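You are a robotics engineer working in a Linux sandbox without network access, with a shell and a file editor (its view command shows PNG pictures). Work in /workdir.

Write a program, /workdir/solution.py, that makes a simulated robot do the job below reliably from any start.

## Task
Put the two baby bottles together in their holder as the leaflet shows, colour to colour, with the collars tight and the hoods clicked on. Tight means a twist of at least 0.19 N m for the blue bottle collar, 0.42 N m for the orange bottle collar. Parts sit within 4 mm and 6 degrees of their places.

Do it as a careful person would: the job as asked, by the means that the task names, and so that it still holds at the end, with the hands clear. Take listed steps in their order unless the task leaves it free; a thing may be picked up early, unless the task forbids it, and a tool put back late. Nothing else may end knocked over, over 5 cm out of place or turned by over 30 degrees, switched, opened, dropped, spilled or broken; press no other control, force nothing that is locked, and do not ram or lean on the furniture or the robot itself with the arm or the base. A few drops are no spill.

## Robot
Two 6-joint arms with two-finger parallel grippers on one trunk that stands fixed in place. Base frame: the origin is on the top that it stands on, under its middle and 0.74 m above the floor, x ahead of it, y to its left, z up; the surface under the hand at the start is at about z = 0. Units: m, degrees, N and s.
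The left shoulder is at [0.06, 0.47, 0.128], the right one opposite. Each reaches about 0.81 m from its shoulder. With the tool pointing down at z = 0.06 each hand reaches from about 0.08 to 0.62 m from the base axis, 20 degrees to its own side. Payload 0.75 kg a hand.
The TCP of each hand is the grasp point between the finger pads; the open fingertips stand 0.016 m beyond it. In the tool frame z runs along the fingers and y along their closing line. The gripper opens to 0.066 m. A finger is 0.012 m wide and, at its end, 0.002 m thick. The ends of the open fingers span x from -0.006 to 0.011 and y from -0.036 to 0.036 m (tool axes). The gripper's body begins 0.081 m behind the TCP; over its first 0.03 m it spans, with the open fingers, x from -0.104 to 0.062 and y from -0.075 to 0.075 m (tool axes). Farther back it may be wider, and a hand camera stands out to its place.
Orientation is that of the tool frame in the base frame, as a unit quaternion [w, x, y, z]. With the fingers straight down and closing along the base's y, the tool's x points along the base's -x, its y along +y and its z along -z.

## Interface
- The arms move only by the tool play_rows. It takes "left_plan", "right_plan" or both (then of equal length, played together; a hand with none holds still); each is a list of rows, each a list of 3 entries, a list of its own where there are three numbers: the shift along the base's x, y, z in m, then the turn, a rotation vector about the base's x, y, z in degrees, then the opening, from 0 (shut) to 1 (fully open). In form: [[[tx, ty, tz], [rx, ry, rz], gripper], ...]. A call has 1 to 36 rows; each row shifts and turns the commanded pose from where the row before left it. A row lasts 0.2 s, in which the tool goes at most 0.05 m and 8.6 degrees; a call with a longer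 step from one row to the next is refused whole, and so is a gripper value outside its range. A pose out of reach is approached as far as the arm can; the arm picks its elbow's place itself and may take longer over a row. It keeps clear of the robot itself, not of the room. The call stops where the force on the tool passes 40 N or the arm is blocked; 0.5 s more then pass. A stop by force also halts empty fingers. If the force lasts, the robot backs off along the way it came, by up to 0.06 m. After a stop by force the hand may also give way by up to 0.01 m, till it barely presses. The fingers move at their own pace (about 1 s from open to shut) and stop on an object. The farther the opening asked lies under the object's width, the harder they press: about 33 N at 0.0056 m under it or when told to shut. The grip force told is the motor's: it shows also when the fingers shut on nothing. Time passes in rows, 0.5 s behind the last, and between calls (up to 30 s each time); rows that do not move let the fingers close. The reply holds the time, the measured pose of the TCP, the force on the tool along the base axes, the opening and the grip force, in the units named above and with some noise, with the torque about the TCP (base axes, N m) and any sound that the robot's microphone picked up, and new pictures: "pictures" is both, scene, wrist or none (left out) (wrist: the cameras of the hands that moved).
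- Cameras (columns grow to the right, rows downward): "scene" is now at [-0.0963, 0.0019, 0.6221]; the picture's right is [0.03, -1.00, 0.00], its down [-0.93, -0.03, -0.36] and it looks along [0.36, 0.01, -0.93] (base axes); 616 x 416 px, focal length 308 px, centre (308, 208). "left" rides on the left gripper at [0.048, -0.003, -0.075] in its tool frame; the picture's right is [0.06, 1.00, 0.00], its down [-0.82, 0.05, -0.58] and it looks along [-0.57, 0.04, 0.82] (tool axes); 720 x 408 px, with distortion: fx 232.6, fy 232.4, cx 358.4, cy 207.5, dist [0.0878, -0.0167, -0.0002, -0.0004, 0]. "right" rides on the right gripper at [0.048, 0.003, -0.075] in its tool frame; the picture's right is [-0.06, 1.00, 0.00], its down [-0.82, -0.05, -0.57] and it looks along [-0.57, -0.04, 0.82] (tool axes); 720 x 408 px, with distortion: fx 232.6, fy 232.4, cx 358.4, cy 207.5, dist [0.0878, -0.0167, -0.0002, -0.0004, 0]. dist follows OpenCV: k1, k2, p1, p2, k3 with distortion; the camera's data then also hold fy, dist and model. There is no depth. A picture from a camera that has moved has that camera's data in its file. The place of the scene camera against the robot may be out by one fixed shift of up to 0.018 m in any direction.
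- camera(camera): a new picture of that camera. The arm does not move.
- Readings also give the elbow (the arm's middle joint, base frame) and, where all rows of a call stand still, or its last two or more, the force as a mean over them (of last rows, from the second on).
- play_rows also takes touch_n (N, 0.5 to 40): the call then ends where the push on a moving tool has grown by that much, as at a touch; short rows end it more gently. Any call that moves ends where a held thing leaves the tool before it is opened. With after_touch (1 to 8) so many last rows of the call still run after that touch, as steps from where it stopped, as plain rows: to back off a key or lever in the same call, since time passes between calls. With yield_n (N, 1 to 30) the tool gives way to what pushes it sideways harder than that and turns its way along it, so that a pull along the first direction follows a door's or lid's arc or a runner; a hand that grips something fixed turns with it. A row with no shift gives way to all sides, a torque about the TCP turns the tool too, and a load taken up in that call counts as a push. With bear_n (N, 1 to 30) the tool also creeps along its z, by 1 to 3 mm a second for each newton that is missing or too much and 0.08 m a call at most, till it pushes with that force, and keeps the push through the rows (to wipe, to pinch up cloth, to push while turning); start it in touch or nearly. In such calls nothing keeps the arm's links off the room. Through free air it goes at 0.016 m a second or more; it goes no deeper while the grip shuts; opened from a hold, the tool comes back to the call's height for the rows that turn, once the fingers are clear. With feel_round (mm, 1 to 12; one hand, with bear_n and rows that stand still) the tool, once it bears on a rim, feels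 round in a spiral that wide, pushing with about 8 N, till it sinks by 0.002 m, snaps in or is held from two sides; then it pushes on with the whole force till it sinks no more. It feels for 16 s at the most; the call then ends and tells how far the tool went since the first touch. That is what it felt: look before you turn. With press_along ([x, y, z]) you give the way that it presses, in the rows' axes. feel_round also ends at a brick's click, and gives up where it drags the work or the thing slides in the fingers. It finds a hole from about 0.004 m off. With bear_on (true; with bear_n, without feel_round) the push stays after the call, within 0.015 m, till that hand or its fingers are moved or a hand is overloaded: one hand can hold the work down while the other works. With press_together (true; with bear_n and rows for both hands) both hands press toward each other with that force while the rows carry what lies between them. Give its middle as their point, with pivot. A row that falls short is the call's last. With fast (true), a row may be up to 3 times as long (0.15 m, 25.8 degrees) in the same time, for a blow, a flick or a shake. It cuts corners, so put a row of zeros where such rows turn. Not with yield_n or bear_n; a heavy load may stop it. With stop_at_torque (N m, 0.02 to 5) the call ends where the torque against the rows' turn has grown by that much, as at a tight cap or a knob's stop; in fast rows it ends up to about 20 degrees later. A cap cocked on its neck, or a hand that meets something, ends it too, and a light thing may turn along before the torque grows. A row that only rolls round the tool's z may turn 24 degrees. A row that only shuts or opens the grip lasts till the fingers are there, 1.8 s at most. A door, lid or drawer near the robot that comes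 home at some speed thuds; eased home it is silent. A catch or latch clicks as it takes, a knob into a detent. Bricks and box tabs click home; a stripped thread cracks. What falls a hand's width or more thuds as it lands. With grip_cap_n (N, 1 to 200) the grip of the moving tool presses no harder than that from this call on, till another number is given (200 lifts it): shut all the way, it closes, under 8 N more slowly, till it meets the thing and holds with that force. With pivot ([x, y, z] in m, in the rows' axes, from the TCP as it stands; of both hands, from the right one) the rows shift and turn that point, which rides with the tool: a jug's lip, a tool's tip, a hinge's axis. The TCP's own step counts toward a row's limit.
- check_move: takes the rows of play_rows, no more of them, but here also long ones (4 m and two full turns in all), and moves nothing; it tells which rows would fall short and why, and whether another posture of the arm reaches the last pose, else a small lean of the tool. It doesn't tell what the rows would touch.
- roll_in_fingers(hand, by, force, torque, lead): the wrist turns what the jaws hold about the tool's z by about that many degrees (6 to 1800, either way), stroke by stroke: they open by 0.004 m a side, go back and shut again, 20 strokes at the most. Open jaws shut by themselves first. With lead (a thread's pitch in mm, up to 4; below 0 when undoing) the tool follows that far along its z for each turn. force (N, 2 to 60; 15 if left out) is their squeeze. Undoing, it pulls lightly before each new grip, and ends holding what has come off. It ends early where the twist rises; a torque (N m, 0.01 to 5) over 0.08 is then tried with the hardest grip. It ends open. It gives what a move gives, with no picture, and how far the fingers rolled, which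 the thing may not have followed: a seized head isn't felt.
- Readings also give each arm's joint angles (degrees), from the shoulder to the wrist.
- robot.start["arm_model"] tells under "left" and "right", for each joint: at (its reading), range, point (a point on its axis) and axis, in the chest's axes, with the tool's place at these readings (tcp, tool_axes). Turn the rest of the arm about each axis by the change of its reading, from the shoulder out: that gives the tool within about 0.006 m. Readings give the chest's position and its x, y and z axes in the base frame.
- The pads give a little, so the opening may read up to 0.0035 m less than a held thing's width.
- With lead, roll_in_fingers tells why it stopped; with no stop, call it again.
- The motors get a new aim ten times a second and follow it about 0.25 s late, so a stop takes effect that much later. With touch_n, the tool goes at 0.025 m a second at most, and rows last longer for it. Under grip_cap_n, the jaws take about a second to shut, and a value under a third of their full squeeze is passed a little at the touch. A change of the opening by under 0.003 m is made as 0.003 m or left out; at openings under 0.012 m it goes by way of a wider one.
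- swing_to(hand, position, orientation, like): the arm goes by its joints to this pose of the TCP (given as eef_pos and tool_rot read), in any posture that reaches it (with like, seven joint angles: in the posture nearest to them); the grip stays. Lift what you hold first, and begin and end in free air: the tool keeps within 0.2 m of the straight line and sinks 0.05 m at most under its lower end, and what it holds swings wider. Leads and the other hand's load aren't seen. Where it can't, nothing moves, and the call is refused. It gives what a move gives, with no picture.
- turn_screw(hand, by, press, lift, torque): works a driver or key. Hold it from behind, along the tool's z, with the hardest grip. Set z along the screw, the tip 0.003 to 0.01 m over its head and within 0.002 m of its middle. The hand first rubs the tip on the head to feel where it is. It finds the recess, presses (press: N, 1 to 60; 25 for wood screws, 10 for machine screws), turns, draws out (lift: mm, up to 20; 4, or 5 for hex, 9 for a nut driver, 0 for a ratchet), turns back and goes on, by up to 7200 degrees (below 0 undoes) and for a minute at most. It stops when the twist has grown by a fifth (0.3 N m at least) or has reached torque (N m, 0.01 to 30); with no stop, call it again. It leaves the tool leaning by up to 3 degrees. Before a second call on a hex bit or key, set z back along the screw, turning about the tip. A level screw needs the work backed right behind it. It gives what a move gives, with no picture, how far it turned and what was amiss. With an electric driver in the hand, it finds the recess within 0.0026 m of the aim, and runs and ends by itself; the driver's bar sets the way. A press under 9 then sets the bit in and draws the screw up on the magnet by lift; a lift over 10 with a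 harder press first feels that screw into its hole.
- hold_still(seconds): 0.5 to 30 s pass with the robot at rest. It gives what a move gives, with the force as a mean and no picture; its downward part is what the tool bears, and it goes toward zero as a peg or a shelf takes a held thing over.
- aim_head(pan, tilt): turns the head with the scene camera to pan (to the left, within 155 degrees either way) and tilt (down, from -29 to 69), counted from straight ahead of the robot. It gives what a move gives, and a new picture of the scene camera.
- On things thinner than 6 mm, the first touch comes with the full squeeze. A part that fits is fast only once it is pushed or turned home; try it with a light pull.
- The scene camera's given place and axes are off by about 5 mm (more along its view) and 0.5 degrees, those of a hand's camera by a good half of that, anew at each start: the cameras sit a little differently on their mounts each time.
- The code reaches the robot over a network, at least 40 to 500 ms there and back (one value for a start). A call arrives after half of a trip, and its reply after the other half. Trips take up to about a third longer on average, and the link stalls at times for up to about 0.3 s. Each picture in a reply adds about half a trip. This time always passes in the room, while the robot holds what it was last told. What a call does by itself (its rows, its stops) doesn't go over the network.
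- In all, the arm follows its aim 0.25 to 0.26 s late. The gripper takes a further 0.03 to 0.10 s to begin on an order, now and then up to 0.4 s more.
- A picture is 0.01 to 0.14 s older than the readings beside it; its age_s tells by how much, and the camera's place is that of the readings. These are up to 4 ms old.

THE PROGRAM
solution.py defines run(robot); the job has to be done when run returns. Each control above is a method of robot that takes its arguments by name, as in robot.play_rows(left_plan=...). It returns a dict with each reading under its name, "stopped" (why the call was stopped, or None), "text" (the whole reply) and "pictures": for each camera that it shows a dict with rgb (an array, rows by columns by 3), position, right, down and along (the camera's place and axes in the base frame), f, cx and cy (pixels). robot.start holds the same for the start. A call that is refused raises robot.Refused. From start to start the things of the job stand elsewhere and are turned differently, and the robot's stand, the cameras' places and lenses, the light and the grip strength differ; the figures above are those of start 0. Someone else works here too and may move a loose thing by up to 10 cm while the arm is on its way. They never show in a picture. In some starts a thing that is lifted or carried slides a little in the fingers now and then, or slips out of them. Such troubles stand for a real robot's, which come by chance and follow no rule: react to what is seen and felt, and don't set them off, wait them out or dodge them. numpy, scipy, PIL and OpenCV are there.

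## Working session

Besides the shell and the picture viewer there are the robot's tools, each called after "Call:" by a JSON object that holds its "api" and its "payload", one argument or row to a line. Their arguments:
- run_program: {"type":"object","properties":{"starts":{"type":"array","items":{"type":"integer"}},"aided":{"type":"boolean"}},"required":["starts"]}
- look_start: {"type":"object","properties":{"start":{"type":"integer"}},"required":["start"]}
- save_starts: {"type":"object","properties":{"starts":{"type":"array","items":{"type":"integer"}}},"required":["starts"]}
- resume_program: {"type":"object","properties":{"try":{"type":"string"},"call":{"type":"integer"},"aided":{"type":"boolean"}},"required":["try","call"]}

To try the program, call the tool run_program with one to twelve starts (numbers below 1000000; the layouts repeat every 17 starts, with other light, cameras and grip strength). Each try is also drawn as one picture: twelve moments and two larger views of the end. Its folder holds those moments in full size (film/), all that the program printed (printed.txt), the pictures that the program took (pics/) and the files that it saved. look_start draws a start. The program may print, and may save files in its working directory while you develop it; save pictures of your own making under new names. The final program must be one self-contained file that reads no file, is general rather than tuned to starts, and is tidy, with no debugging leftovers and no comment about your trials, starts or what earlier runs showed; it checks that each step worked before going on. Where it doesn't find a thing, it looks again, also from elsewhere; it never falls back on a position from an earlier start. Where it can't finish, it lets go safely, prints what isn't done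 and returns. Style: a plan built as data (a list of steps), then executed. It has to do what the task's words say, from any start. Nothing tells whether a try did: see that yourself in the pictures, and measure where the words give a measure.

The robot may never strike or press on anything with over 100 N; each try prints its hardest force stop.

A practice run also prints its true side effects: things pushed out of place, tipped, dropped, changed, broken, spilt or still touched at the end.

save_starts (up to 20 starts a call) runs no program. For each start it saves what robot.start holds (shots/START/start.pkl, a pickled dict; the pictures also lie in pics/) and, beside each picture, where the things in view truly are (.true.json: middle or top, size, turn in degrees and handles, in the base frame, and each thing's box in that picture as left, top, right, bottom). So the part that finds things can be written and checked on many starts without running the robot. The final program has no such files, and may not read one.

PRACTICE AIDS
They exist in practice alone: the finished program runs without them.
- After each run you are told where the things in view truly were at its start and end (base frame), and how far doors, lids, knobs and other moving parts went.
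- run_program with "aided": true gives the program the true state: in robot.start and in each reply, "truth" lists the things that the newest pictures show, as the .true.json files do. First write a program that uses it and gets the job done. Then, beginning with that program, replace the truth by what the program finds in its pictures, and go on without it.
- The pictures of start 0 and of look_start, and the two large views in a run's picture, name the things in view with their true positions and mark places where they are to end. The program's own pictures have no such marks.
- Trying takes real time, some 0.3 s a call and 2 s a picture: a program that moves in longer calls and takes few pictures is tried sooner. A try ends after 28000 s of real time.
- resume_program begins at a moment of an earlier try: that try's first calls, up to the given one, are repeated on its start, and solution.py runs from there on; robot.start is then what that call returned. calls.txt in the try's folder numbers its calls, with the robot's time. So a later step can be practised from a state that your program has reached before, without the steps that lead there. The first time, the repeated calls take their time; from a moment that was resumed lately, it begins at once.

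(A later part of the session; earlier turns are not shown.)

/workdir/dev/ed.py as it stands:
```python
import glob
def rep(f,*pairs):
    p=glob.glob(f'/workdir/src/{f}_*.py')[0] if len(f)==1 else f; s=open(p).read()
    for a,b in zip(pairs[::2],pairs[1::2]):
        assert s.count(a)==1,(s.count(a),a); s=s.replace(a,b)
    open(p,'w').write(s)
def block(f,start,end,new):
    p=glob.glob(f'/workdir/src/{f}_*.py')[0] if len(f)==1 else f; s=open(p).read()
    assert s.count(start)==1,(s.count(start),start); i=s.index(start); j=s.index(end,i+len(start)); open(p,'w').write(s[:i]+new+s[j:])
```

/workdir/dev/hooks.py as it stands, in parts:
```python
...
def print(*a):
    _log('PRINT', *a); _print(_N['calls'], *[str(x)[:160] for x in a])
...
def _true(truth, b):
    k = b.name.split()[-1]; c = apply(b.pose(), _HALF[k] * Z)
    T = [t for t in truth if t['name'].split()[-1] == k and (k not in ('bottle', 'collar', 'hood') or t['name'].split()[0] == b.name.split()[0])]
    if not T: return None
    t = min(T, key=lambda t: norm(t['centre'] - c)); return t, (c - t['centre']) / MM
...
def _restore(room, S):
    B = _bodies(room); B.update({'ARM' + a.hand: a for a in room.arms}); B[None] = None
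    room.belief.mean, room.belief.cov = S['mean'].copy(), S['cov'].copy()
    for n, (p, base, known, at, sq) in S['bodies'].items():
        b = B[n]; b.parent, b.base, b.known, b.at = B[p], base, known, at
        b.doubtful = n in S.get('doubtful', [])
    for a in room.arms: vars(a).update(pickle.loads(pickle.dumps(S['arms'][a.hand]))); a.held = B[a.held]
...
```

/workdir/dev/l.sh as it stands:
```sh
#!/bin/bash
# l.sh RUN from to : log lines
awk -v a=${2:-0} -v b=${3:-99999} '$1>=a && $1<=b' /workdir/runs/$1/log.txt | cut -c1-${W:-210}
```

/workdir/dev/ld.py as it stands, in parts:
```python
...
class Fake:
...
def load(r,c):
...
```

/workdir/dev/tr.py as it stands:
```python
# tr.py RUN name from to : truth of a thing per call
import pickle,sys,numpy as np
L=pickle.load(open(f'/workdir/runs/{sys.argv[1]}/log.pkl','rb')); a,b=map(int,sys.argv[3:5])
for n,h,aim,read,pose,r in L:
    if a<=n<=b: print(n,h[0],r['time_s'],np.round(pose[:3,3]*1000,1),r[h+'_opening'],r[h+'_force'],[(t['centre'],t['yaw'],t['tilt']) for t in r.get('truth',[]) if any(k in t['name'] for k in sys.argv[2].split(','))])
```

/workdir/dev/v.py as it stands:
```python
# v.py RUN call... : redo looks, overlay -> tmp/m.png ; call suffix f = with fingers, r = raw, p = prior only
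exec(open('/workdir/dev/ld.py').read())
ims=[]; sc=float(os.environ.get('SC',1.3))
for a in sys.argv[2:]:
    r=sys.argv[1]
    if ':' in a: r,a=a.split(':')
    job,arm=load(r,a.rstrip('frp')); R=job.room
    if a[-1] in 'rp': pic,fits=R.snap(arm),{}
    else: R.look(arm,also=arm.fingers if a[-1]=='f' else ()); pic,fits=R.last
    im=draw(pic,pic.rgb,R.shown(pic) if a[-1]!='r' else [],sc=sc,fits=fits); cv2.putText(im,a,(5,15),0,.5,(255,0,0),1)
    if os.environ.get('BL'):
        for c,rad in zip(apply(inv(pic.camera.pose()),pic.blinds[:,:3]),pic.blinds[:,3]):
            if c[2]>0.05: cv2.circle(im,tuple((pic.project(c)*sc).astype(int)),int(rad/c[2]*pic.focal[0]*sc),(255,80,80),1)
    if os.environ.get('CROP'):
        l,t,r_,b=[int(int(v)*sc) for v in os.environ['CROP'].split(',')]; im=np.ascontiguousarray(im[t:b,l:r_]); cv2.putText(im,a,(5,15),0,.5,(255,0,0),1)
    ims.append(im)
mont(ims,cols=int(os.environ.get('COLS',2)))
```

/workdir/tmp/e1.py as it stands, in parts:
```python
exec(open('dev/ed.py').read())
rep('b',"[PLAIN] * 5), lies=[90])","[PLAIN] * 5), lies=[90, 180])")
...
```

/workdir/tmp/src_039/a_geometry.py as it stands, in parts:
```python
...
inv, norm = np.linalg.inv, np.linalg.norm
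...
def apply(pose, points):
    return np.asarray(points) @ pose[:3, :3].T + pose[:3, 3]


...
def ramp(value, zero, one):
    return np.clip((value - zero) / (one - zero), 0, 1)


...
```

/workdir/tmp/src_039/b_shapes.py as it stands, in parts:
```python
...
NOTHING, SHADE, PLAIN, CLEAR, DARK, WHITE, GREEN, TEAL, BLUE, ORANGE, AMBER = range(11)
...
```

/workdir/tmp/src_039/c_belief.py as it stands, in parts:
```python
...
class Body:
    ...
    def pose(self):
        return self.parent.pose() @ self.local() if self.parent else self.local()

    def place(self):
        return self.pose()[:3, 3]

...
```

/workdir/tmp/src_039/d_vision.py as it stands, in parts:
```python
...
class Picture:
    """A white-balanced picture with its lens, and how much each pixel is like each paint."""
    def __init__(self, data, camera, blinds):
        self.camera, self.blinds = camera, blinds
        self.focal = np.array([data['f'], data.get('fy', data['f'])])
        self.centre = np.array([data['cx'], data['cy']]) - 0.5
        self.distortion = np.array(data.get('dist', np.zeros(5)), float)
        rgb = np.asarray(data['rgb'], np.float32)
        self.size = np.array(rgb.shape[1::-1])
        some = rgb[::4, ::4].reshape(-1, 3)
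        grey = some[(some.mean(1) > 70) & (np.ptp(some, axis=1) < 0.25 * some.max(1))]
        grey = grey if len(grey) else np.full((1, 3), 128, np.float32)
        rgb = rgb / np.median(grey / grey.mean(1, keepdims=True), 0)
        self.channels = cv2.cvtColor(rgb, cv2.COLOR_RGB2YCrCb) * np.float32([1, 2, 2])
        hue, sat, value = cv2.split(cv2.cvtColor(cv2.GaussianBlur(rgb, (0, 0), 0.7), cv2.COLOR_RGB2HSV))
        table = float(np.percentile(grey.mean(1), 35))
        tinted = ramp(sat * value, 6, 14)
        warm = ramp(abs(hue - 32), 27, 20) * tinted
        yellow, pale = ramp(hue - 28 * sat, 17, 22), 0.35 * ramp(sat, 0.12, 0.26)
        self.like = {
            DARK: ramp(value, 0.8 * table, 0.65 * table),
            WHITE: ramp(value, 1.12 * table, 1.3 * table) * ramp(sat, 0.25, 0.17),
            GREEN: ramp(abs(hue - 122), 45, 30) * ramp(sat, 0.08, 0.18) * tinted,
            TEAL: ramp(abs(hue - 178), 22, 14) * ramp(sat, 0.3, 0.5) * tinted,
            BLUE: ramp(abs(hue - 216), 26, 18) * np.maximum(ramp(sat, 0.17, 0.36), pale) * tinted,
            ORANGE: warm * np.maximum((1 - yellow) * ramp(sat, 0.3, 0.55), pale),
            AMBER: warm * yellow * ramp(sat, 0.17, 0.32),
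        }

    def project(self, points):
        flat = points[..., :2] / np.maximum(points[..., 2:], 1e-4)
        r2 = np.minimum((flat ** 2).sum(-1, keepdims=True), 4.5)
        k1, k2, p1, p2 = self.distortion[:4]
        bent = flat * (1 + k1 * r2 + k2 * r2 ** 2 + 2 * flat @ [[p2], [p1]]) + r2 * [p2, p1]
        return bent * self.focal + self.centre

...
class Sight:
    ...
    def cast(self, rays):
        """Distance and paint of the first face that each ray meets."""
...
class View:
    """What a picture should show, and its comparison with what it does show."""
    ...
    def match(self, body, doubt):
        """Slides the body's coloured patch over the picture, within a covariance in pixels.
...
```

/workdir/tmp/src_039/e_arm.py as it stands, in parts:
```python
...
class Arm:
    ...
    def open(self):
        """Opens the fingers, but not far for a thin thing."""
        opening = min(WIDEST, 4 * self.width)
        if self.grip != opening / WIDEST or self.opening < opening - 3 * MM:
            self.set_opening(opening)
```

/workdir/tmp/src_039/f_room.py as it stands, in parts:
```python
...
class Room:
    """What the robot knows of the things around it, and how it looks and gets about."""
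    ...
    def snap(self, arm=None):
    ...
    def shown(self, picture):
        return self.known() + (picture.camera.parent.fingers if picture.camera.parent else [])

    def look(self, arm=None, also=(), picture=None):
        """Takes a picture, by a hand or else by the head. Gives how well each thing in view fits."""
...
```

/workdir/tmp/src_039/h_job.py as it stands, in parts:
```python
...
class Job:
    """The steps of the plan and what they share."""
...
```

Call:
{"api": "run_program", "payload": {
  "starts": [17,34,35,18,24,25,26,27,28],
  "aided": true
}}

```text
start 17: the program ran to its end; ended at 1512 s after 607 calls; force stops 0; side effects: none; picture: runs/039_start17/film.png
truly, at the start (base frame, m): bottle holder middle [0.133, -0.049, 0.015], turned -91.0 degrees; blue baby bottle middle [0.117, 0.133, 0.058], turned 179.0 degrees; bottle teat middle [0.097, 0.241, 0.021], turned 99.0 degrees; orange baby bottle middle [0.24, -0.238, 0.058], turned 61.0 degrees; bottle teat middle [0.014, -0.147, 0.021], turned 0.0 degrees; orange handle ring middle [0.157, -0.336, 0.025], turned -180.0 degrees; blue bottle collar middle [0.245, -0.15, 0.009], turned -111.0 degrees; blue bottle hood middle [0.247, 0.182, 0.022], turned 15.0 degrees; orange bottle collar middle [0.151, 0.319, 0.009], turned -113.0 degrees; orange bottle hood middle [-0.003, -0.253, 0.022], turned 128.0 degrees; leaflet middle [0.405, -0.119, 0.133], turned -88.0 degrees; mug middle [0.48, 0.47, 0.048], turned -50.0 degrees
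truly, at the end (base frame, m): bottle holder middle [0.133, -0.049, 0.015], turned -92.0 degrees; blue baby bottle middle [0.135, 0.01, 0.064], turned 108.0 degrees; orange baby bottle middle [0.132, -0.108, 0.064], turned 84.0 degrees; bottle teat middle [0.133, -0.108, 0.137], turned 8.0 degrees; orange handle ring middle [0.132, -0.108, 0.085], turned -92.0 degrees; blue bottle collar middle [0.135, 0.01, 0.119], turned -152.0 degrees; blue bottle hood middle [0.135, 0.01, 0.143], turned 1.0 degrees; orange bottle collar middle [0.132, -0.108, 0.118], turned 99.0 degrees; orange bottle hood middle [0.132, -0.108, 0.143], turned 97.0 degrees; mug middle [0.48, 0.47, 0.048], turned -50.0 degrees; leaflet middle [0.405, -0.119, 0.133], turned -88.0 degrees
207 Trying to screw the blue collar: the blue collar is not in its place
229 Trying to fit the blue collar: the blue collar has caught the thread
299 Trying to screw the orange collar: the orange collar is not in its place
322 Trying to fit the orange collar: the orange collar has caught the thread
607 Both bottles are put together.
607 pics 140 real 1923 cpu 173

start 34: the program ran to its end; ended at 1310 s after 553 calls; force stops 0; side effects: none; picture: runs/039_start34/film.png
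truly, at the start (base frame, m): bottle holder middle [0.133, -0.049, 0.015], turned -91.0 degrees; blue baby bottle middle [0.117, 0.133, 0.058], turned 179.0 degrees; bottle teat middle [0.097, 0.241, 0.021], turned 99.0 degrees; orange baby bottle middle [0.24, -0.238, 0.058], turned 61.0 degrees; bottle teat middle [0.014, -0.147, 0.021], turned 0.0 degrees; orange handle ring middle [0.157, -0.336, 0.025], turned -180.0 degrees; blue bottle collar middle [0.245, -0.15, 0.009], turned -111.0 degrees; blue bottle hood middle [0.247, 0.182, 0.022], turned 15.0 degrees; orange bottle collar middle [0.151, 0.319, 0.009], turned -113.0 degrees; orange bottle hood middle [-0.003, -0.253, 0.022], turned 128.0 degrees; leaflet middle [0.405, -0.119, 0.133], turned -88.0 degrees; mug middle [0.48, 0.47, 0.048], turned -50.0 degrees
truly, at the end (base frame, m): bottle holder middle [0.133, -0.05, 0.015], turned -92.0 degrees; blue baby bottle middle [0.135, 0.01, 0.064], turned 143.0 degrees; orange baby bottle middle [0.131, -0.108, 0.064], turned 88.0 degrees; bottle teat middle [0.131, -0.109, 0.137], turned -49.0 degrees; orange handle ring middle [0.131, -0.108, 0.085], turned -91.0 degrees; blue bottle collar middle [0.135, 0.01, 0.119], turned -104.0 degrees; blue bottle hood middle [0.135, 0.01, 0.143], turned 0.0 degrees; orange bottle collar middle [0.131, -0.108, 0.118], turned 7.0 degrees; orange bottle hood middle [0.131, -0.108, 0.143], turned 95.0 degrees; mug middle [0.48, 0.47, 0.048], turned -50.0 degrees; leaflet middle [0.405, -0.119, 0.133], turned -88.0 degrees
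553 Both bottles are put together.
553 pics 128 real 1732 cpu 157

start 35: the program ran to its end; ended at 1317 s after 562 calls; force stops 0; side effects: none; picture: runs/039_start35/film.png
truly, at the start (base frame, m): bottle holder middle [0.188, -0.098, 0.015], turned -89.0 degrees; blue baby bottle middle [0.07, 0.126, 0.058], turned 123.0 degrees; bottle teat middle [0.064, 0.237, 0.021], turned -154.0 degrees; orange baby bottle middle [0.309, -0.204, 0.058], turned -161.0 degrees; bottle teat middle [0.075, -0.242, 0.021], turned -31.0 degrees; orange handle ring middle [0.246, -0.494, 0.025], turned 132.0 degrees; blue bottle collar middle [0.119, -0.329, 0.009], turned -84.0 degrees; blue bottle hood middle [0.208, 0.282, 0.022], turned 79.0 degrees; orange bottle collar middle [0.296, 0.14, 0.009], turned -34.0 degrees; orange bottle hood middle [0.333, -0.29, 0.022], turned -177.0 degrees; leaflet middle [0.487, -0.166, 0.133], turned -92.0 degrees
truly, at the end (base frame, m): bottle holder middle [0.187, -0.098, 0.015], turned -89.0 degrees; blue baby bottle middle [0.185, -0.038, 0.064], turned 69.0 degrees; orange baby bottle middle [0.188, -0.158, 0.064], turned -145.0 degrees; bottle teat middle [0.187, -0.158, 0.137], turned -66.0 degrees; orange handle ring middle [0.187, -0.158, 0.085], turned -90.0 degrees; blue bottle collar middle [0.185, -0.038, 0.119], turned -169.0 degrees; blue bottle hood middle [0.185, -0.038, 0.143], turned 52.0 degrees; orange bottle collar middle [0.188, -0.158, 0.118], turned -48.0 degrees; orange bottle hood middle [0.188, -0.158, 0.143], turned -148.0 degrees; mug middle [0.53, 0.42, 0.048], turned -50.0 degrees; leaflet middle [0.487, -0.166, 0.133], turned -92.0 degrees
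562 Both bottles are put together.
562 pics 129 real 1777 cpu 157

start 18: the program ran to its end; ended at 1602 s after 703 calls; force stops 0; side effects: none; picture: runs/039_start18/film.png
truly, at the start (base frame, m): bottle holder middle [0.188, -0.098, 0.015], turned -89.0 degrees; blue baby bottle middle [0.07, 0.126, 0.058], turned 123.0 degrees; bottle teat middle [0.064, 0.237, 0.021], turned -154.0 degrees; orange baby bottle middle [0.309, -0.204, 0.058], turned -161.0 degrees; bottle teat middle [0.075, -0.242, 0.021], turned -31.0 degrees; orange handle ring middle [0.246, -0.494, 0.025], turned 132.0 degrees; blue bottle collar middle [0.119, -0.329, 0.009], turned -84.0 degrees; blue bottle hood middle [0.208, 0.282, 0.022], turned 79.0 degrees; orange bottle collar middle [0.296, 0.14, 0.009], turned -34.0 degrees; orange bottle hood middle [0.333, -0.29, 0.022], turned -177.0 degrees; leaflet middle [0.487, -0.166, 0.133], turned -92.0 degrees
truly, at the end (base frame, m): bottle holder middle [0.188, -0.099, 0.015], turned -89.0 degrees; blue baby bottle middle [0.185, -0.039, 0.064], turned 70.0 degrees; orange baby bottle middle [0.188, -0.159, 0.064], turned -145.0 degrees; bottle teat middle [0.187, -0.159, 0.137], turned -65.0 degrees; orange handle ring middle [0.188, -0.159, 0.085], turned -90.0 degrees; blue bottle collar middle [0.185, -0.039, 0.119], turned -152.0 degrees; blue bottle hood middle [0.185, -0.039, 0.143], turned 63.0 degrees; orange bottle collar middle [0.188, -0.159, 0.118], turned -49.0 degrees; orange bottle hood middle [0.188, -0.159, 0.143], turned -149.0 degrees; mug middle [0.53, 0.42, 0.048], turned -50.0 degrees; leaflet middle [0.487, -0.166, 0.133], turned -92.0 degrees
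160 Trying to fit the blue teat: dev drop
180 Trying to fit the blue teat: the fingers missed the blue teat
327 Trying to fit the blue collar: dev drop
703 Both bottles are put together.
703 pics 156 real 1979 cpu 204

start 24: the program ran to its end; ended at 1515 s after 656 calls; force stops 0; side effects: none; picture: runs/039_start24/film.png
truly, at the start (base frame, m): bottle holder middle [0.164, 0.094, 0.015], turned -99.0 degrees; blue baby bottle middle [0.209, 0.482, 0.058], turned 166.0 degrees; bottle teat middle [0.165, 0.289, 0.021], turned 14.0 degrees; orange baby bottle middle [0.292, -0.058, 0.058], turned 18.0 degrees; bottle teat middle [0.006, -0.184, 0.021], turned -115.0 degrees; orange handle ring middle [0.108, -0.094, 0.025], turned 159.0 degrees; blue bottle collar middle [0.146, -0.188, 0.009], turned 20.0 degrees; blue bottle hood middle [0.302, 0.329, 0.022], turned 164.0 degrees; orange bottle collar middle [0.296, 0.078, 0.009], turned -179.0 degrees; orange bottle hood middle [0.037, -0.295, 0.022], turned -22.0 degrees; leaflet middle [0.461, 0.046, 0.133], turned -93.0 degrees
truly, at the end (base frame, m): bottle holder middle [0.165, 0.094, 0.015], turned -100.0 degrees; blue baby bottle middle [0.174, 0.152, 0.064], turned 38.0 degrees; orange baby bottle middle [0.155, 0.035, 0.064], turned 26.0 degrees; orange handle ring middle [0.155, 0.036, 0.085], turned 78.0 degrees; blue bottle collar middle [0.174, 0.152, 0.119], turned -23.0 degrees; blue bottle hood middle [0.174, 0.152, 0.143], turned 125.0 degrees; orange bottle collar middle [0.155, 0.035, 0.118], turned 155.0 degrees; orange bottle hood middle [0.155, 0.035, 0.143], turned -141.0 degrees; mug middle [0.53, 0.62, 0.048], turned -50.0 degrees
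138 Trying to fit the blue teat: dev drop
587 Trying to fit the orange hood: dev drop
656 Both bottles are put together.
656 pics 141 real 1907 cpu 175

start 25: the program ran to its end; ended at 1482 s after 671 calls; force stops 0; side effects: none; picture: runs/039_start25/film.png
truly, at the start (base frame, m): bottle holder middle [0.244, 0.06, 0.015], turned -91.0 degrees; blue baby bottle middle [0.018, 0.302, 0.058], turned -157.0 degrees; bottle teat middle [0.167, 0.327, 0.021], turned -69.0 degrees; orange baby bottle middle [0.033, -0.164, 0.058], turned -59.0 degrees; bottle teat middle [0.124, -0.018, 0.021], turned 62.0 degrees; orange handle ring middle [0.348, -0.267, 0.025], turned -139.0 degrees; blue bottle collar middle [0.033, -0.273, 0.009], turned -34.0 degrees; blue bottle hood middle [0.037, 0.199, 0.022], turned -162.0 degrees; orange bottle collar middle [0.271, 0.392, 0.009], turned 169.0 degrees; orange bottle hood middle [0.131, -0.299, 0.022], turned 171.0 degrees; mug middle [0.53, 0.62, 0.048], turned -50.0 degrees; leaflet middle [0.454, 0.094, 0.133], turned -84.0 degrees
truly, at the end (base frame, m): bottle holder middle [0.244, 0.06, 0.015], turned -91.0 degrees; blue baby bottle middle [0.245, 0.119, 0.064], turned -121.0 degrees; orange baby bottle middle [0.244, -0.001, 0.064], turned -77.0 degrees; orange handle ring middle [0.244, -0.001, 0.085], turned -92.0 degrees; blue bottle collar middle [0.245, 0.119, 0.119], turned 21.0 degrees; blue bottle hood middle [0.245, 0.119, 0.143], turned -142.0 degrees; orange bottle collar middle [0.244, -0.001, 0.118], turned 110.0 degrees; orange bottle hood middle [0.244, -0.001, 0.143], turned -175.0 degrees; mug middle [0.53, 0.62, 0.048], turned -50.0 degrees; leaflet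 middle [0.454, 0.094, 0.133], turned -84.0 degrees
38 Trying to fit the blue bottle: dev drop
553 Trying to fit the blue hood: dev drop
671 Both bottles are put together.
671 pics 142 real 1890 cpu 173

start 26: the program ran to its end; ended at 2902 s after 727 calls; force stops 0; side effects: none; picture: runs/039_start26/film.png
truly, at the start (base frame, m): bottle holder middle [0.286, 0.189, 0.015], turned 75.0 degrees; blue baby bottle middle [0.153, 0.044, 0.058], turned -18.0 degrees; bottle teat middle [0.171, 0.226, 0.021], turned 68.0 degrees; orange baby bottle middle [0.0, -0.104, 0.058], turned -147.0 degrees; bottle teat middle [0.308, -0.166, 0.021], turned 43.0 degrees; orange handle ring middle [0.216, -0.392, 0.025], turned -32.0 degrees; blue bottle collar middle [0.214, -0.119, 0.009], turned 79.0 degrees; blue bottle hood middle [0.13, 0.331, 0.022], turned -143.0 degrees; orange bottle collar middle [0.064, 0.093, 0.009], turned 162.0 degrees; orange bottle hood middle [0.096, -0.266, 0.022], turned 133.0 degrees; leaflet middle [0.486, 0.006, 0.133], turned -86.0 degrees; mug middle [0.53, 0.57, 0.048], turned -50.0 degrees
truly, at the end (base frame, m): bottle holder middle [0.286, 0.189, 0.015], turned 75.0 degrees; blue baby bottle middle [0.303, 0.247, 0.064], turned 13.0 degrees; bottle teat middle [0.303, 0.247, 0.137], turned 98.0 degrees; orange baby bottle middle [0.27, 0.132, 0.064], turned -179.0 degrees; bottle teat middle [0.22, 0.007, 0.013], turned 135.0 degrees; orange handle ring middle [0.27, 0.132, 0.085], turned 75.0 degrees; blue bottle collar middle [0.214, -0.119, 0.009], turned 79.0 degrees; blue bottle hood middle [0.13, 0.331, 0.022], turned -143.0 degrees; orange bottle collar middle [0.064, 0.093,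 0.009], turned 162.0 degrees; orange bottle hood middle [0.096, -0.266, 0.022], turned 133.0 degrees; mug middle [0.53, 0.57, 0.048], turned -50.0 degrees
186 Trying to fit the orange teat: dev drop
274 Trying to fit the orange teat: the orange teat is nowhere to be seen
353 Trying to fit the orange teat: the orange teat is nowhere to be seen
437 Trying to fit the orange teat: the orange teat is nowhere to be seen
516 Trying to fit the orange teat: the orange teat is nowhere to be seen
595 Trying to fit the orange teat: the orange teat is nowhere to be seen
674 Trying to fit the orange teat: the orange teat is nowhere to be seen
709 Trying to fit the orange teat: the orange teat does not show in the fingers
727 Not done: fit the orange teat, fit the blue collar, screw the blue collar, fit the orange collar, screw the orange collar, align the handle ring, tighten the bl
727 pics 203 real 3380 cpu 1190

start 27: the program ran to its end; ended at 1242 s after 563 calls; force stops 0; side effects: none; picture: runs/039_start27/film.png
truly, at the start (base frame, m): bottle holder middle [0.207, 0.062, 0.015], turned -61.0 degrees; blue baby bottle middle [0.219, 0.228, 0.058], turned 94.0 degrees; bottle teat middle [0.191, 0.414, 0.021], turned -1.0 degrees; orange baby bottle middle [0.145, -0.191, 0.058], turned 81.0 degrees; bottle teat middle [0.061, -0.134, 0.021], turned 95.0 degrees; orange handle ring middle [0.29, -0.245, 0.025], turned 51.0 degrees; blue bottle collar middle [0.116, -0.345, 0.009], turned 56.0 degrees; blue bottle hood middle [0.06, 0.276, 0.022], turned -122.0 degrees; orange bottle collar middle [0.047, 0.093, 0.009], turned 56.0 degrees; orange bottle hood middle [-0.045, -0.226, 0.022], turned 168.0 degrees; leaflet middle [0.441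, 0.045, 0.133], turned -90.0 degrees; mug middle [0.48, 0.57, 0.048], turned -50.0 degrees
truly, at the end (base frame, m): bottle holder middle [0.206, 0.062, 0.015], turned -61.0 degrees; blue baby bottle middle [0.176, 0.113, 0.064], turned 5.0 degrees; orange baby bottle middle [0.235, 0.01, 0.064], turned 78.0 degrees; orange handle ring middle [0.235, 0.01, 0.085], turned 119.0 degrees; blue bottle collar middle [0.176, 0.113, 0.119], turned 163.0 degrees; blue bottle hood middle [0.176, 0.113, 0.143], turned -110.0 degrees; orange bottle collar middle [0.235, 0.01, 0.118], turned 70.0 degrees; orange bottle hood middle [0.235, 0.01, 0.143], turned 135.0 degrees; mug middle [0.48, 0.57, 0.048], turned -50.0 degrees; leaflet middle [0.441, 0.045, 0.133], turned -90.0 degrees
141 Trying to fit the blue teat: dev drop
200 Trying to fit the blue collar: dev drop
563 Both bottles are put together.
563 pics 126 real 1660 cpu 142

start 28: the program ran to its end; ended at 3945 s after 1266 calls; force stops 0; side effects: bb orange hood on the floor; picture: runs/039_start28/film.png
truly, at the start (base frame, m): bottle holder middle [0.178, 0.141, 0.015], turned -77.0 degrees; blue baby bottle middle [0.019, 0.143, 0.058], turned -141.0 degrees; bottle teat middle [-0.003, 0.281, 0.021], turned 168.0 degrees; orange baby bottle middle [0.311, 0.117, 0.058], turned 106.0 degrees; bottle teat middle [0.097, -0.04, 0.021], turned -61.0 degrees; orange handle ring middle [0.024, -0.151, 0.025], turned -113.0 degrees; blue bottle collar middle [0.233, -0.345, 0.009], turned -120.0 degrees; blue bottle hood middle [0.298, 0.251, 0.022], turned -3.0 degrees; orange bottle collar middle [0.174, 0.33, 0.009], turned 176.0 degrees; orange bottle hood middle [0.277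, -0.227, 0.022], turned 119.0 degrees; leaflet middle [0.469, 0.185, 0.133], turned -94.0 degrees
truly, at the end (base frame, m): bottle holder middle [0.178, 0.142, 0.015], turned -78.0 degrees; blue baby bottle middle [0.166, 0.2, 0.064], turned -157.0 degrees; orange baby bottle middle [0.191, 0.085, 0.064], turned -154.0 degrees; bottle teat middle [0.191, 0.085, 0.137], turned -84.0 degrees; orange handle ring middle [0.191, 0.084, 0.085], turned -77.0 degrees; blue bottle collar middle [0.166, 0.2, 0.119], turned -87.0 degrees; blue bottle hood middle [0.166, 0.2, 0.143], turned -22.0 degrees; orange bottle collar middle [0.191, 0.085, 0.118], turned 145.0 degrees; orange bottle hood middle [-0.166, 0.151, -0.715], turned -176.0 degrees; leaflet middle [0.469, 0.185, 0.133], turned -94.0 degrees; mug middle [0.53, 0.62, 0.048], turned -50.0 degrees
73 Trying to fit the orange bottle: dev drop
83 Trying to fit the orange bottle: the blue bottle is not in its place
113 Trying to fit the blue bottle: the blue bottle is not where it was
127 Trying to fit the blue bottle: the blue bottle is not where it was
680 Trying to fit the orange hood: dev drop
765 Trying to fit the orange hood: the orange hood is nowhere to be seen
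859 Trying to fit the orange hood: the orange hood is nowhere to be seen
940 Trying to fit the orange hood: the orange hood is nowhere to be seen
1021 Trying to fit the orange hood: the orange hood is nowhere to be seen
1102 Trying to fit the orange hood: the orange hood is nowhere to be seen
1183 Trying to fit the orange hood: the orange hood is nowhere to be seen
1265 Trying to fit the orange hood: the orange hood is nowhere to be seen
1266 Not done: fit the orange hood, click the orange hood, review the work
1266 pics 322 real 4372 cpu 920
```

```bash
cd /workdir; python3 dev/tr.py 039_start26 "teat" 186 274 | cut -c1-220 | awk 'NR%8==1' | head -5; grep -E "Trying|examined|confirm|offer|perches [1-9]" runs/039_start26/log.txt | awk '($1>=180 && $1<=275) || $1>670' | cut -c1-150; grep -E "Trying|examined|confirm|offer" runs/039_start28/log.txt | awk '($1>=70 && $1<=200)' | cut -c1-150; ls runs/039_start26/st | grep -E '^(18[6-9]|19.|2[0-7].)\.pkl' | tr '\n' ' '
```

```text
186 r 370.2 [255.9  99.3 162.3] 0.0 [-1.0, -3.4, -1.8] [([0.303, 0.247, 0.137], 98.0, 0), ([0.227, 0.006, 0.013], 84.0, 111)]
195 r 395.9 [207.2 -57.8  99.5] 0.0656 [-0.5, -3.6, -1.2] [([0.303, 0.247, 0.137], 98.0, 0), ([0.227, 0.006, 0.013], 84.0, 111)]
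207 l 461.4 [299.3 429.5 267.5] 0.0656 [-3.6, 0.2, -2.1] [([0.303, 0.247, 0.137], 98.0, 0), ([0.227, 0.006, 0.013], 84.0, 111)]
220 l 520.1 [299.3 429.  267.3] 0.0656 [-3.9, 1.1, -6.4] [([0.303, 0.247, 0.137], 98.0, 0), ([0.227, 0.006, 0.013], 84.0, 111)]
231 l 573.4 [159. 170. 228.] 0.0656 [-0.6, 0.6, -0.5] [([0.303, 0.247, 0.137], 98.0, 0), ([0.227, 0.006, 0.013], 84.0, 111)]
186 PRINT Trying to fit the orange teat: dev drop
196 perches 3
196 perches 3
196 examined orange teat 0 [np.float64(111.0)]
200 perches 4
203 perches 5
209 perches 3
212 perches 2
219 examined orange teat 0.08333 [np.float64(111.0)]
223 perches 6
227 perches 1
232 perches 5
236 perches 2
242 perches 2
242 perches 2
242 examined orange teat 0.08824 [np.float64(111.0)]
247 perches 4
259 perches 5
263 perches 4
274 PRINT Trying to fit the orange teat: the orange teat is nowhere to be seen
674 PRINT Trying to fit the orange teat: the orange teat is nowhere to be seen
679 perches 3
689 perches 2
689 examined orange teat 0.5574 [np.float64(110.9)]
694 examined handle ring 0.9389 [np.float64(0.1), np.float64(0.4)]
695 offer orange teat 44.58 left pitch 112 goal [0.18, 0.0] 111
709 PRINT Trying to fit the orange teat: the orange teat does not show in the fingers
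73 PRINT Trying to fit the orange bottle: dev drop
82 examined blue bottle 0.02222 [np.float64(0.1)]
83 PRINT Trying to fit the orange bottle: the blue bottle is not in its place
107 examined blue bottle 1 [np.float64(17.1)]
108 offer blue bottle 0.0807 left pitch 10 goal None 0
113 PRINT Trying to fit the blue bottle: the blue bottle is not where it was
121 examined blue bottle 1 [np.float64(15.7)]
122 offer blue bottle 0.08136 left pitch 10 goal None 0
127 PRINT Trying to fit the blue bottle: the blue bottle is not where it was
135 examined blue bottle 1 [np.float64(15.3)]
136 offer blue bottle 0.4427 left pitch 10 goal None 0
166 confirm blue bottle [0.4, -0.3, 1.0] 0.8523
172 examined orange bottle 1 [np.float64(87.9)]
177 examined blue bottle 0.9375 [np.float64(0.3)]
178 offer orange bottle 2.608 left pitch 64 goal [0.32, 0.5] 0
192.pkl 196.pkl 200.pkl 203.pkl 206.pkl 209.pkl 212.pkl 215.pkl 219.pkl 223.pkl 227.pkl 229.pkl 232.pkl 236.pkl 238.pkl 242.pkl 247.pkl 251.pkl 256.pkl 259.pkl 263.pkl 265.pkl 268.pkl 271.pkl 274.pkl 276.pkl 279.pkl 
```

```bash
cd /workdir && export OMP_NUM_THREADS=1 OPENBLAS_NUM_THREADS=1 && rm -f tmp/m.png && python3 dev/v.py 039_start26 192 196 219 689 >/dev/null; W=220 dev/l.sh 039_start26 192 196 | head -40
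```

```text
192 look scene n=10 oteat 0.65 
193 go right [0.207, -0.058, 0.099] allowed 0 corners 2  ends 0.1674 0.07419
196 perches 3
196     guess orange teat 8 0.00 t111.0 /111 [-5.2, -3.2, 0.0]
196     guess orange teat 3 0.00 t111.0 /111 [-5.2, -3.2, 0.0]
196     guess orange teat 0.3 0.00 t111.0 /111 [-5.2, -3.2, 0.0]
196     guess orange teat 3 0.00 t111.0 /111 [-5.2, -3.2, 0.0]
196     guess orange teat 9 0.00 t111.0 /111 [-5.2, -3.2, 0.0]
196 perches 3
196 look right n=6 bcoll 0.87 [-1.6, -1.1, -0.6] t0.1/0; oteat 0.00 [-5.2, -3.2, 0.0] t111.0/111 
196 examined orange teat 0 [np.float64(111.0)]
196 go right [0.3, -0.43, 0.268] allowed 0 corners 2  ends 0.07523 0.1672
```

View /workdir/tmp/m.png

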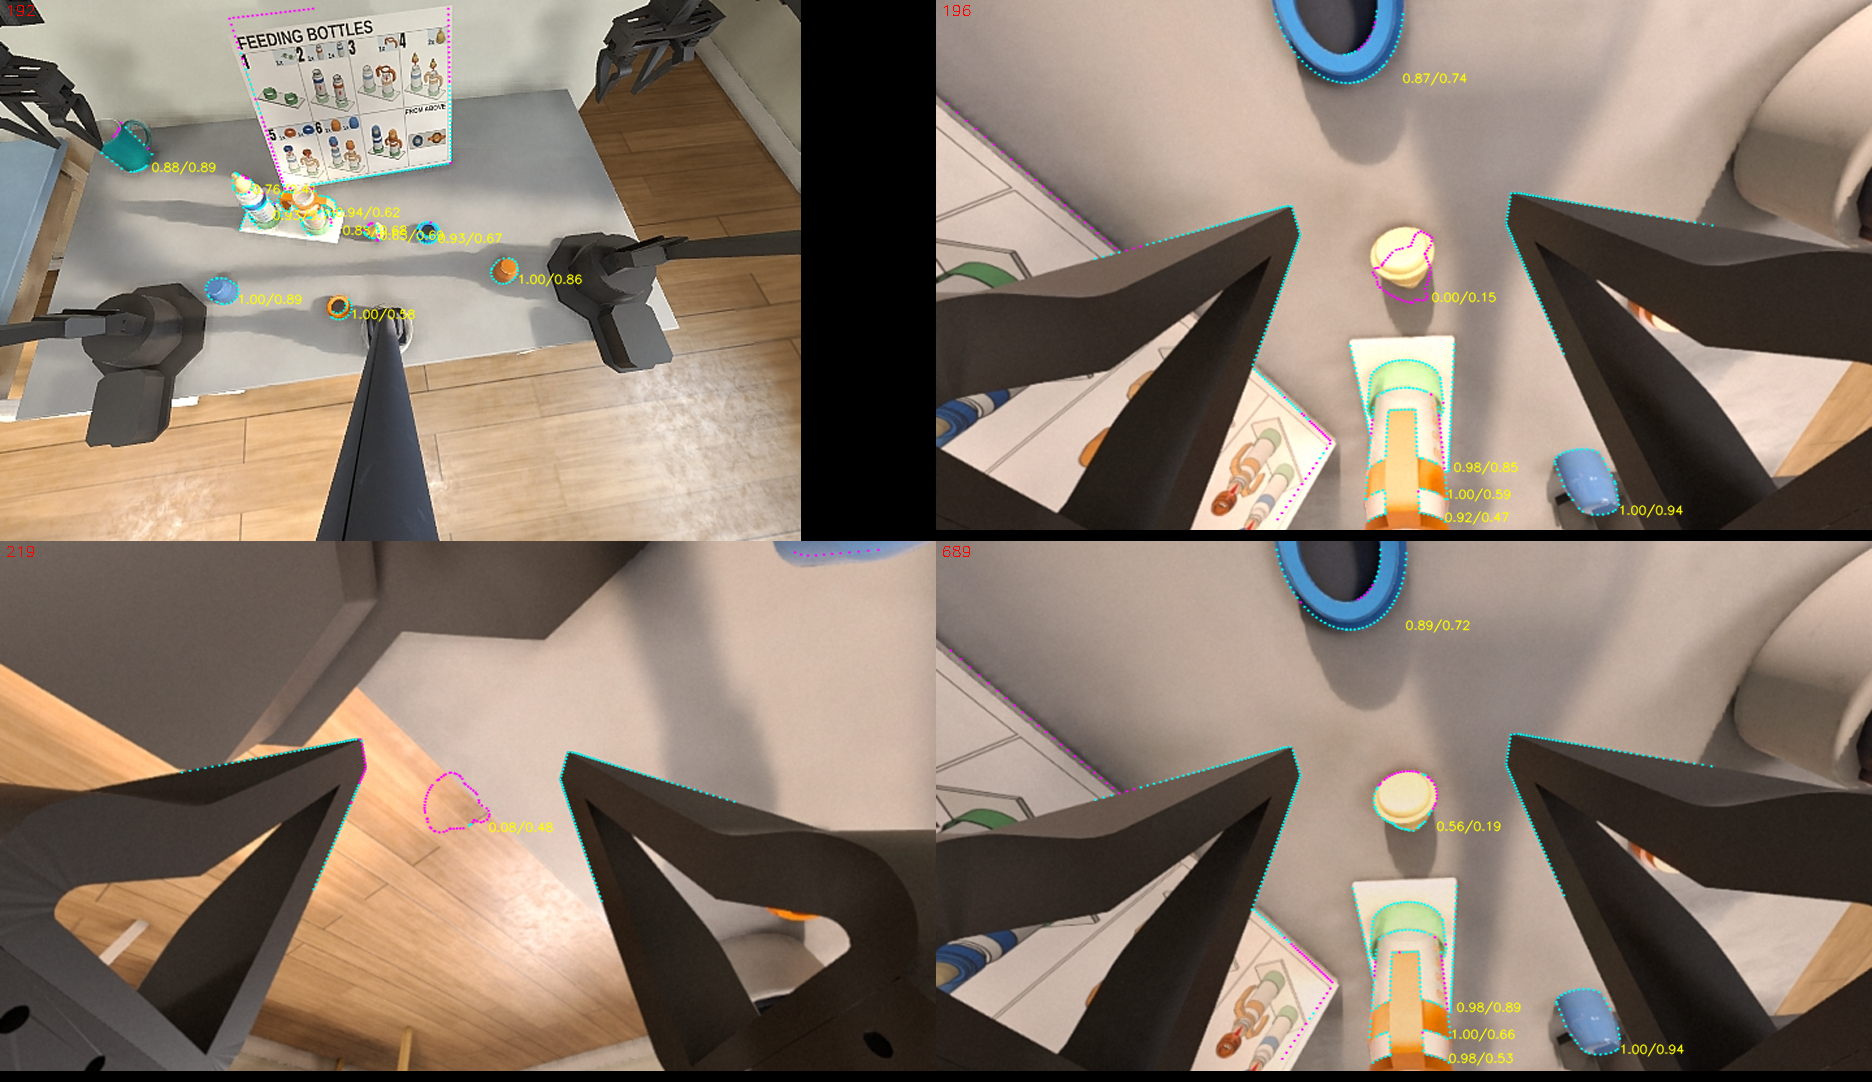

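```bash
cd /workdir && export OMP_NUM_THREADS=1 OPENBLAS_NUM_THREADS=1 && cat > tmp/e12.py <<'EOF'
exec(open('dev/ld.py').read())
job,arm=load('039_start26',196); rgb=job.robot.reply['pictures']['right']['rgb']
pic=job.room.snap(arm)
some=rgb[::4,::4].reshape(-1,3).astype(float); grey=some[(some.mean(1)>70)&(np.ptp(some,axis=1)<0.25*some.max(1))]; wb=np.median(grey/grey.mean(1,keepdims=True),0); print(wb)
hsv=cv2.cvtColor((rgb/wb).astype(np.float32),cv2.COLOR_RGB2HSV)
for y in list(range(176,224,4))+[268,275,285,292,340]: print(y,rgb[y,358],hsv[y,358].round(2),pic.like[AMBER][y,358].round(2))
print('leaflet',rgb[330,270],hsv[330,270],rgb[395,260])
EOF
python3 tmp/e12.py; for d in runs/03[2-9]*; do [ -f $d/log.txt ] && grep -E " look (left|right)" $d/log.txt | awk -v d=${d#runs/} '$1<215{ n=split($0,a,";"); for(i=1;i<=n;i++) if (match(a[i],/teat [0-9.]+/)) { v=substr(a[i],RSTART+5,RLENGTH-5); s+=v; c++; if (v<0.6) l++ } } END{ if (c) printf "%s %.2f %d/%d\n", d, s/c, l, c }'; done | sort -k2 -n | head -12
```

```text
[1.1  0.99 0.91]
176 [255 255 201] [102.23   0.15 258.47] 0.0
180 [254 253 197] [ 98.11   0.16 256.44] 0.0
184 [255 255 203] [104.81   0.14 258.47] 0.0
188 [255 255 206] [109.34   0.13 258.47] 0.0
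192 [255 254 210] [116.9    0.11 257.46] 0.0
196 [254 252 215] [132.14   0.1  255.43] 0.0
200 [255 254 227] [160.12   0.1  257.46] 0.0
204 [255 255 220] [141.41   0.1  258.47] 0.0
208 [253 221 135] [ 55.71   0.36 229.86] 0.29
212 [255 248 173] [ 79.16   0.25 251.37] 0.0
216 [210 164  91] [ 43.81   0.48 190.79] 1.0
220 [141 113  81] [ 39.28   0.31 128.1 ] 0.67
268 [252 250 232] [182.35   0.1  254.4 ] 0.0
275 [252 248 210] [123.54   0.09 251.37] 0.0
285 [238 255 193] [114.11   0.18 258.47] 0.0
292 [238 253 194] [115.19   0.17 256.44] 0.0
340 [255 215 146] [ 48.47   0.31 231.68] 0.91
leaflet [255 250 223] [155.49   0.09 253.4 ] [255 252 229]
039_start28 0.59 1/1
039_start26 0.62 4/14
038_start26 0.68 3/13
037_start18 0.70 5/15
034_start135 0.73 5/25
033_start31 0.75 3/23
033_start28 0.77 2/13
033_start27 0.80 2/19
038_start27 0.82 3/19
034_start137 0.84 3/19
038_start20 0.84 2/17
039_start35 0.87 1/17
```

```bash
cd /workdir && export OMP_NUM_THREADS=1 OPENBLAS_NUM_THREADS=1 && python3 - <<'EOF'
exec(open('dev/ed.py').read())
rep('d','''        rgb = rgb / np.median(grey / grey.mean(1, keepdims=True), 0)
''','''        cast, (red, green, blue) = np.median(grey / grey.mean(1, keepdims=True), 0), cv2.split(rgb)
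        yellowish = ramp(green / (blue + 1) * min(1, cast[2] / cast[1]), 1.04, 1.12)
        washed_out = ramp(red, 240, 250) * ramp(green, 215, 235) * yellowish
        rgb = rgb / cast
''','''            AMBER: warm * yellow * ramp(sat, 0.17, 0.32),
''','''            AMBER: np.maximum(warm * yellow * ramp(sat, 0.17, 0.32), washed_out),
            99: warm * yellow * ramp(sat, 0.17, 0.32),  # DEV
''')
EOF
cat > tmp/e13.py <<'EOF'
exec(open('dev/ld.py').read())
_log=lambda *a:None
Room.report=lambda *a:None
Room.spot=lambda *a:{}
k=int(sys.argv[1])
for d in sorted(glob.glob('runs/03[2-9]*'))[k::2]:
    n=0
    for c in sorted(int(os.path.basename(f)[:-4]) for f in glob.glob(d+'/st/[0-9]*.pkl')):
        if c>330 or n>=8: break
        S=pickle.load(open(f'{d}/st/{c}.pkl','rb')); D=dict(S['data']); D['rgb']=cv2.imdecode(D['rgb'],1)
        p=Picture(D,None,None); extra=(p.like[AMBER]-p.like[99]).sum()
        if extra<300 or not S['truth']: continue
        out={}
        for old in (1,0):
            job,arm=load(d[5:],c); pic=job.room.snap(arm)
            if old: pic.like[AMBER]=pic.like[99]
            fits=job.room.look(arm,picture=pic)
            for b in (job.things['blue teat'],job.things['orange teat']):
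                if b in fits: out.setdefault(b.name[0],[]).append((round(float(fits[b]),2),round(float(pic.overlaps.get(b,0)),2)))
        n+=bool(out)
        out={a:v for a,v in out.items() if len(v)<2 or abs(np.diff(v,axis=0)).max()>0.04}
        if out: print(d[5:],c,S['cam'],int(extra),out,flush=True)
EOF
(timeout 560 python3 tmp/e13.py 0 > tmp/x1.txt 2>&1 & timeout 560 python3 tmp/e13.py 1 > tmp/x2.txt 2>&1; wait); cat tmp/x1.txt tmp/x2.txt | cut -c1-140 | head -60
```

```text
032_start120 186 right 650 {'b': [(1.0, 0.63), (1.0, 0.95)]}
032_start120 274 right 2746 {'b': [(0.6, 0.61), (0.81, 0.96)], 'o': [(1.0, 0.81), (0.96, 0.81)]}
032_start122 14 right 433 {'o': [(0.88, 0.77), (1.0, 0.85)]}
032_start122 82 right 317 {'b': [(0.72, 0.78), (0.9, 0.9)], 'o': [(0.86, 0.82), (0.91, 0.84)]}
032_start122 264 right 957 {'o': [(0.68, 0.72), (0.89, 0.88)]}
032_start122 267 right 880 {'o': [(0.71, 0.81), (0.86, 0.89)]}
033_start27 14 right 325 {'b': [(1.0, 0.74), (1.0, 0.91)]}
033_start27 18 right 523 {'b': [(0.91, 0.67), (0.91, 0.9)]}
033_start27 23 right 488 {'b': [(0.79, 0.73), (0.96, 0.89)]}
033_start27 60 right 3492 {'b': [(1.0, 0.4), (1.0, 0.7)], 'o': [(0.75, 0.65), (1.0, 0.92)]}
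033_start27 63 right 630 {'o': [(0.78, 0.62), (1.0, 0.9)]}
033_start27 72 right 453 {'b': [(0.96, 0.64), (0.96, 0.87)]}
033_start27 74 right 409 {'b': [(1.0, 0.65), (1.0, 0.87)]}
033_start27 88 right 323 {'b': [(0.96, 0.67), (0.96, 0.86)]}
033_start29 205 left 338 {'b': [(1.0, 0.77), (1.0, 0.9)]}
033_start29 207 left 937 {'b': [(0.97, 0.64), (0.97, 0.88)]}
033_start29 216 left 511 {'b': [(1.0, 0.78), (1.0, 0.91)]}
033_start29 224 left 353 {'b': [(1.0, 0.77), (1.0, 0.86)]}
033_start31 11 left 1703 {'o': [(0.66, 0.72), (0.88, 0.81)]}
033_start31 16 left 1017 {'o': [(0.0, 0.61), (0.0, 0.74)]}
033_start31 20 left 463 {'o': [(1.0, 0.53), (1.0, 0.93)]}
033_start31 35 left 597 {'b': [(0.88, 0.62), (1.0, 0.9)]}
033_start31 38 left 939 {'b': [(0.84, 0.65), (1.0, 0.91)]}
033_start31 44 left 2674 {'b': [(0.7, 0.26), (1.0, 0.9)]}
034_start121 33 left 455 {'b': [(0.71, 0.81), (0.92, 0.9)], 'o': [(0.86, 0.84), (1.0, 0.85)]}
034_start121 160 right 428 {'b': [(0.98, 0.73), (0.98, 0.9)]}
034_start121 239 left 787 {'b': [(1.0, 0.59), (1.0, 0.9)]}
034_start121 241 left 1272 {'b': [(1.0, 0.54), (1.0, 0.88)]}
034_start121 251 left 1550 {'b': [(1.0, 0.48), (1.0, 0.85)]}
034_start121 261 left 1749 {'b': [(1.0, 0.48), (1.0, 0.87)]}
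034_start121 308 right 897 {'b': [(0.85, 0.81), (0.85, 0.93)]}
034_start132 101 right 342 {'o': [(1.0, 0.51), (1.0, 0.89)]}
034_start132 298 left 507 {'o': [(1.0, 0.82), (1.0, 0.89)]}
034_start132 306 left 796 {'o': [(0.96, 0.79), (0.96, 0.89)]}
034_start132 307 left 815 {'o': [(0.96, 0.78), (0.96, 0.89)]}
035_start35 14 right 763 {'o': [(0.75, 0.79), (1.0, 0.86)]}
035_start35 23 right 405 {'o': [(0.88, 0.78), (0.97, 0.84)]}
035_start35 125 right 1315 {'b': [(0.72, 0.83), (0.77, 0.87)], 'o': [(0.77, 0.77), (0.92, 0.81)]}
035_start35 128 right 576 {'o': [(0.68, 0.71), (1.0, 0.77)]}
035_start35 134 right 594 {'b': [(0.88, 0.87), (0.88, 0.91)], 'o': [(0.81, 0.76), (0.95, 0.81)]}
035_start35 187 right 443 {'o': [(0.92, 0.78), (0.92, 0.89)]}
035_start35 225 right 735 {'b': [(1.0, 0.74), (1.0, 0.95)]}
037_start21 120 right 386 {'b': [(0.88, 0.66), (1.0, 0.69)]}
037_start36 209 left 326 {'b': [(1.0, 0.85), (1.0, 0.93)]}
037_start36 218 left 615 {'b': [(1.0, 0.79), (1.0, 0.93)]}
037_start36 226 left 603 {'b': [(1.0, 0.81), (1.0, 0.94)]}
038_start26 16 left 503 {'b': [(0.89, 0.8), (1.0, 0.9)]}
038_start26 18 right 377 {'o': [(0.94, 0.53), (1.0, 0.84)], 'b': [(0.78, 0.4)]}
038_start26 20 left 304 {'b': [(0.83, 0.81), (1.0, 0.88)]}
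038_start26 23 right 650 {'b': [(0.71, 0.71), (1.0, 0.86)], 'o': [(1.0, 0.53), (1.0, 0.88)]}
038_start26 30 left 366 {'o': [(0.9, 0.87), (1.0, 0.88)]}
038_start26 33 left 1162 {'o': [(0.78, 0.83), (0.97, 0.87)]}
038_start26 41 left 691 {'b': [(0.62, 0.8), (0.95, 0.87)]}
038_start26 76 right 826 {'b': [(0.77, 0.45), (0.88, 0.7)]}
039_start27 14 right 426 {'b': [(0.97, 0.73), (1.0, 0.93)]}
039_start27 18 right 2658 {'b': [(0.76, 0.55), (0.94, 0.9)], 'o': [(1.0, 0.64), (1.0, 0.83)]}
039_start27 23 right 481 {'b': [(0.75, 0.72), (0.96, 0.89)]}
039_start27 59 right 2648 {'b': [(0.78, 0.3), (1.0, 0.69)], 'o': [(0.75, 0.64), (1.0, 0.91)]}
039_start27 62 right 589 {'o': [(0.81, 0.62), (1.0, 0.91)]}
039_start27 72 right 447 {'b': [(0.96, 0.64), (0.96, 0.86)]}
```

```bash
cd /workdir && export OMP_NUM_THREADS=1 OPENBLAS_NUM_THREADS=1 && sed -i '/^ *99: warm/d' src/d_vision.py && cat > tmp/e14.py <<'EOF'
# likeness inside predicted regions
exec(open('dev/ld.py').read())
_log=lambda *a:None
Room.report=lambda *a:None
import random; random.seed(0)
k=int(sys.argv[1]); R=[]
rb=Fake(); job=Job(rb)
for d in sorted(glob.glob('runs/03[2-9]*'))[k::2]:
    cs=sorted(int(os.path.basename(f)[:-4]) for f in glob.glob(d+'/st/[0-9]*.pkl'))
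    for c in cs[3:130:4]:
        S=pickle.load(open(f'{d}/st/{c}.pkl','rb')); D=dict(S['data']); D['rgb']=cv2.imdecode(D['rgb'],1)
        if not S['truth']: continue
        _restore(job.room,S['state']); rb.reply={'pictures':{S['cam']:D}}; arm={'left':job.arms[0],'right':job.arms[1]}.get(S['cam'])
        pic=job.room.snap(arm); view=View(pic,job.room.shown(pic))
        for b in job.things.values():
            if not b.known or b.name=='mug' or b.doubtful: continue
            t=_true(S['truth'],b)
            if not t or norm(t[1])>9: continue
            m=view.match(b,9*np.eye(2))
            if m and m[3]>0.6: R.append((d[5:],c,S['cam'],b.name,float(m[0]),float(m[3]),norm(b.place()-view.eye),pic.project(apply(view.to_camera,apply(b.pose(),m[2])))+m[1],bool(b.parent)))
    pickle.dump(R,open(f'tmp/ov{k}.pkl','wb'))
EOF
(timeout 560 python3 tmp/e14.py 0 & timeout 560 python3 tmp/e14.py 1; wait); python3 - <<'EOF'
import pickle,numpy as np
R=pickle.load(open('/workdir/tmp/ov0.pkl','rb'))+pickle.load(open('/workdir/tmp/ov1.pkl','rb'))
print(len({r[0] for r in R}))
for n in sorted({r[3] for r in R}):
    for hand in (0,1):
        v=[r[4] for r in R if r[3]==n and (r[2]!='scene')==hand and (not hand or r[6]<0.25)]
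        print(n,'hand' if hand else 'head',len(v),np.percentile(v,[1,5,25,50]).round(2),end='   ')
    print()
EOF
```

```text
59
blue bottle head 185 [0.41 0.44 0.52 0.61]   blue bottle hand 101 [0.43 0.68 0.81 0.85]   
blue collar head 280 [0.64 0.67 0.7  0.73]   blue collar hand 353 [0.7  0.79 0.88 0.92]   
blue hood head 300 [0.87 0.88 0.9  0.91]   blue hood hand 121 [0.83 0.87 0.89 0.91]   
blue teat head 274 [0.7  0.74 0.8  0.85]   blue teat hand 310 [0.62 0.68 0.88 0.91]   
handle ring head 263 [0.48 0.61 0.65 0.69]   handle ring hand 244 [0.61 0.66 0.74 0.84]   
holder head 68 [0.52 0.6  0.7  0.71]   holder hand 23 [0.85 0.91 0.97 0.97]   
orange bottle head 154 [0.2  0.21 0.25 0.32]   orange bottle hand 30 [0.06 0.25 0.77 0.81]   
orange collar head 304 [0.58 0.62 0.66 0.68]   orange collar hand 423 [0.6  0.66 0.73 0.76]   
orange hood head 291 [0.85 0.85 0.86 0.87]   orange hood hand 79 [0.85 0.89 0.91 0.92]   
orange teat head 294 [0.74 0.77 0.83 0.85]   orange teat hand 474 [0.66 0.72 0.81 0.85]   
```

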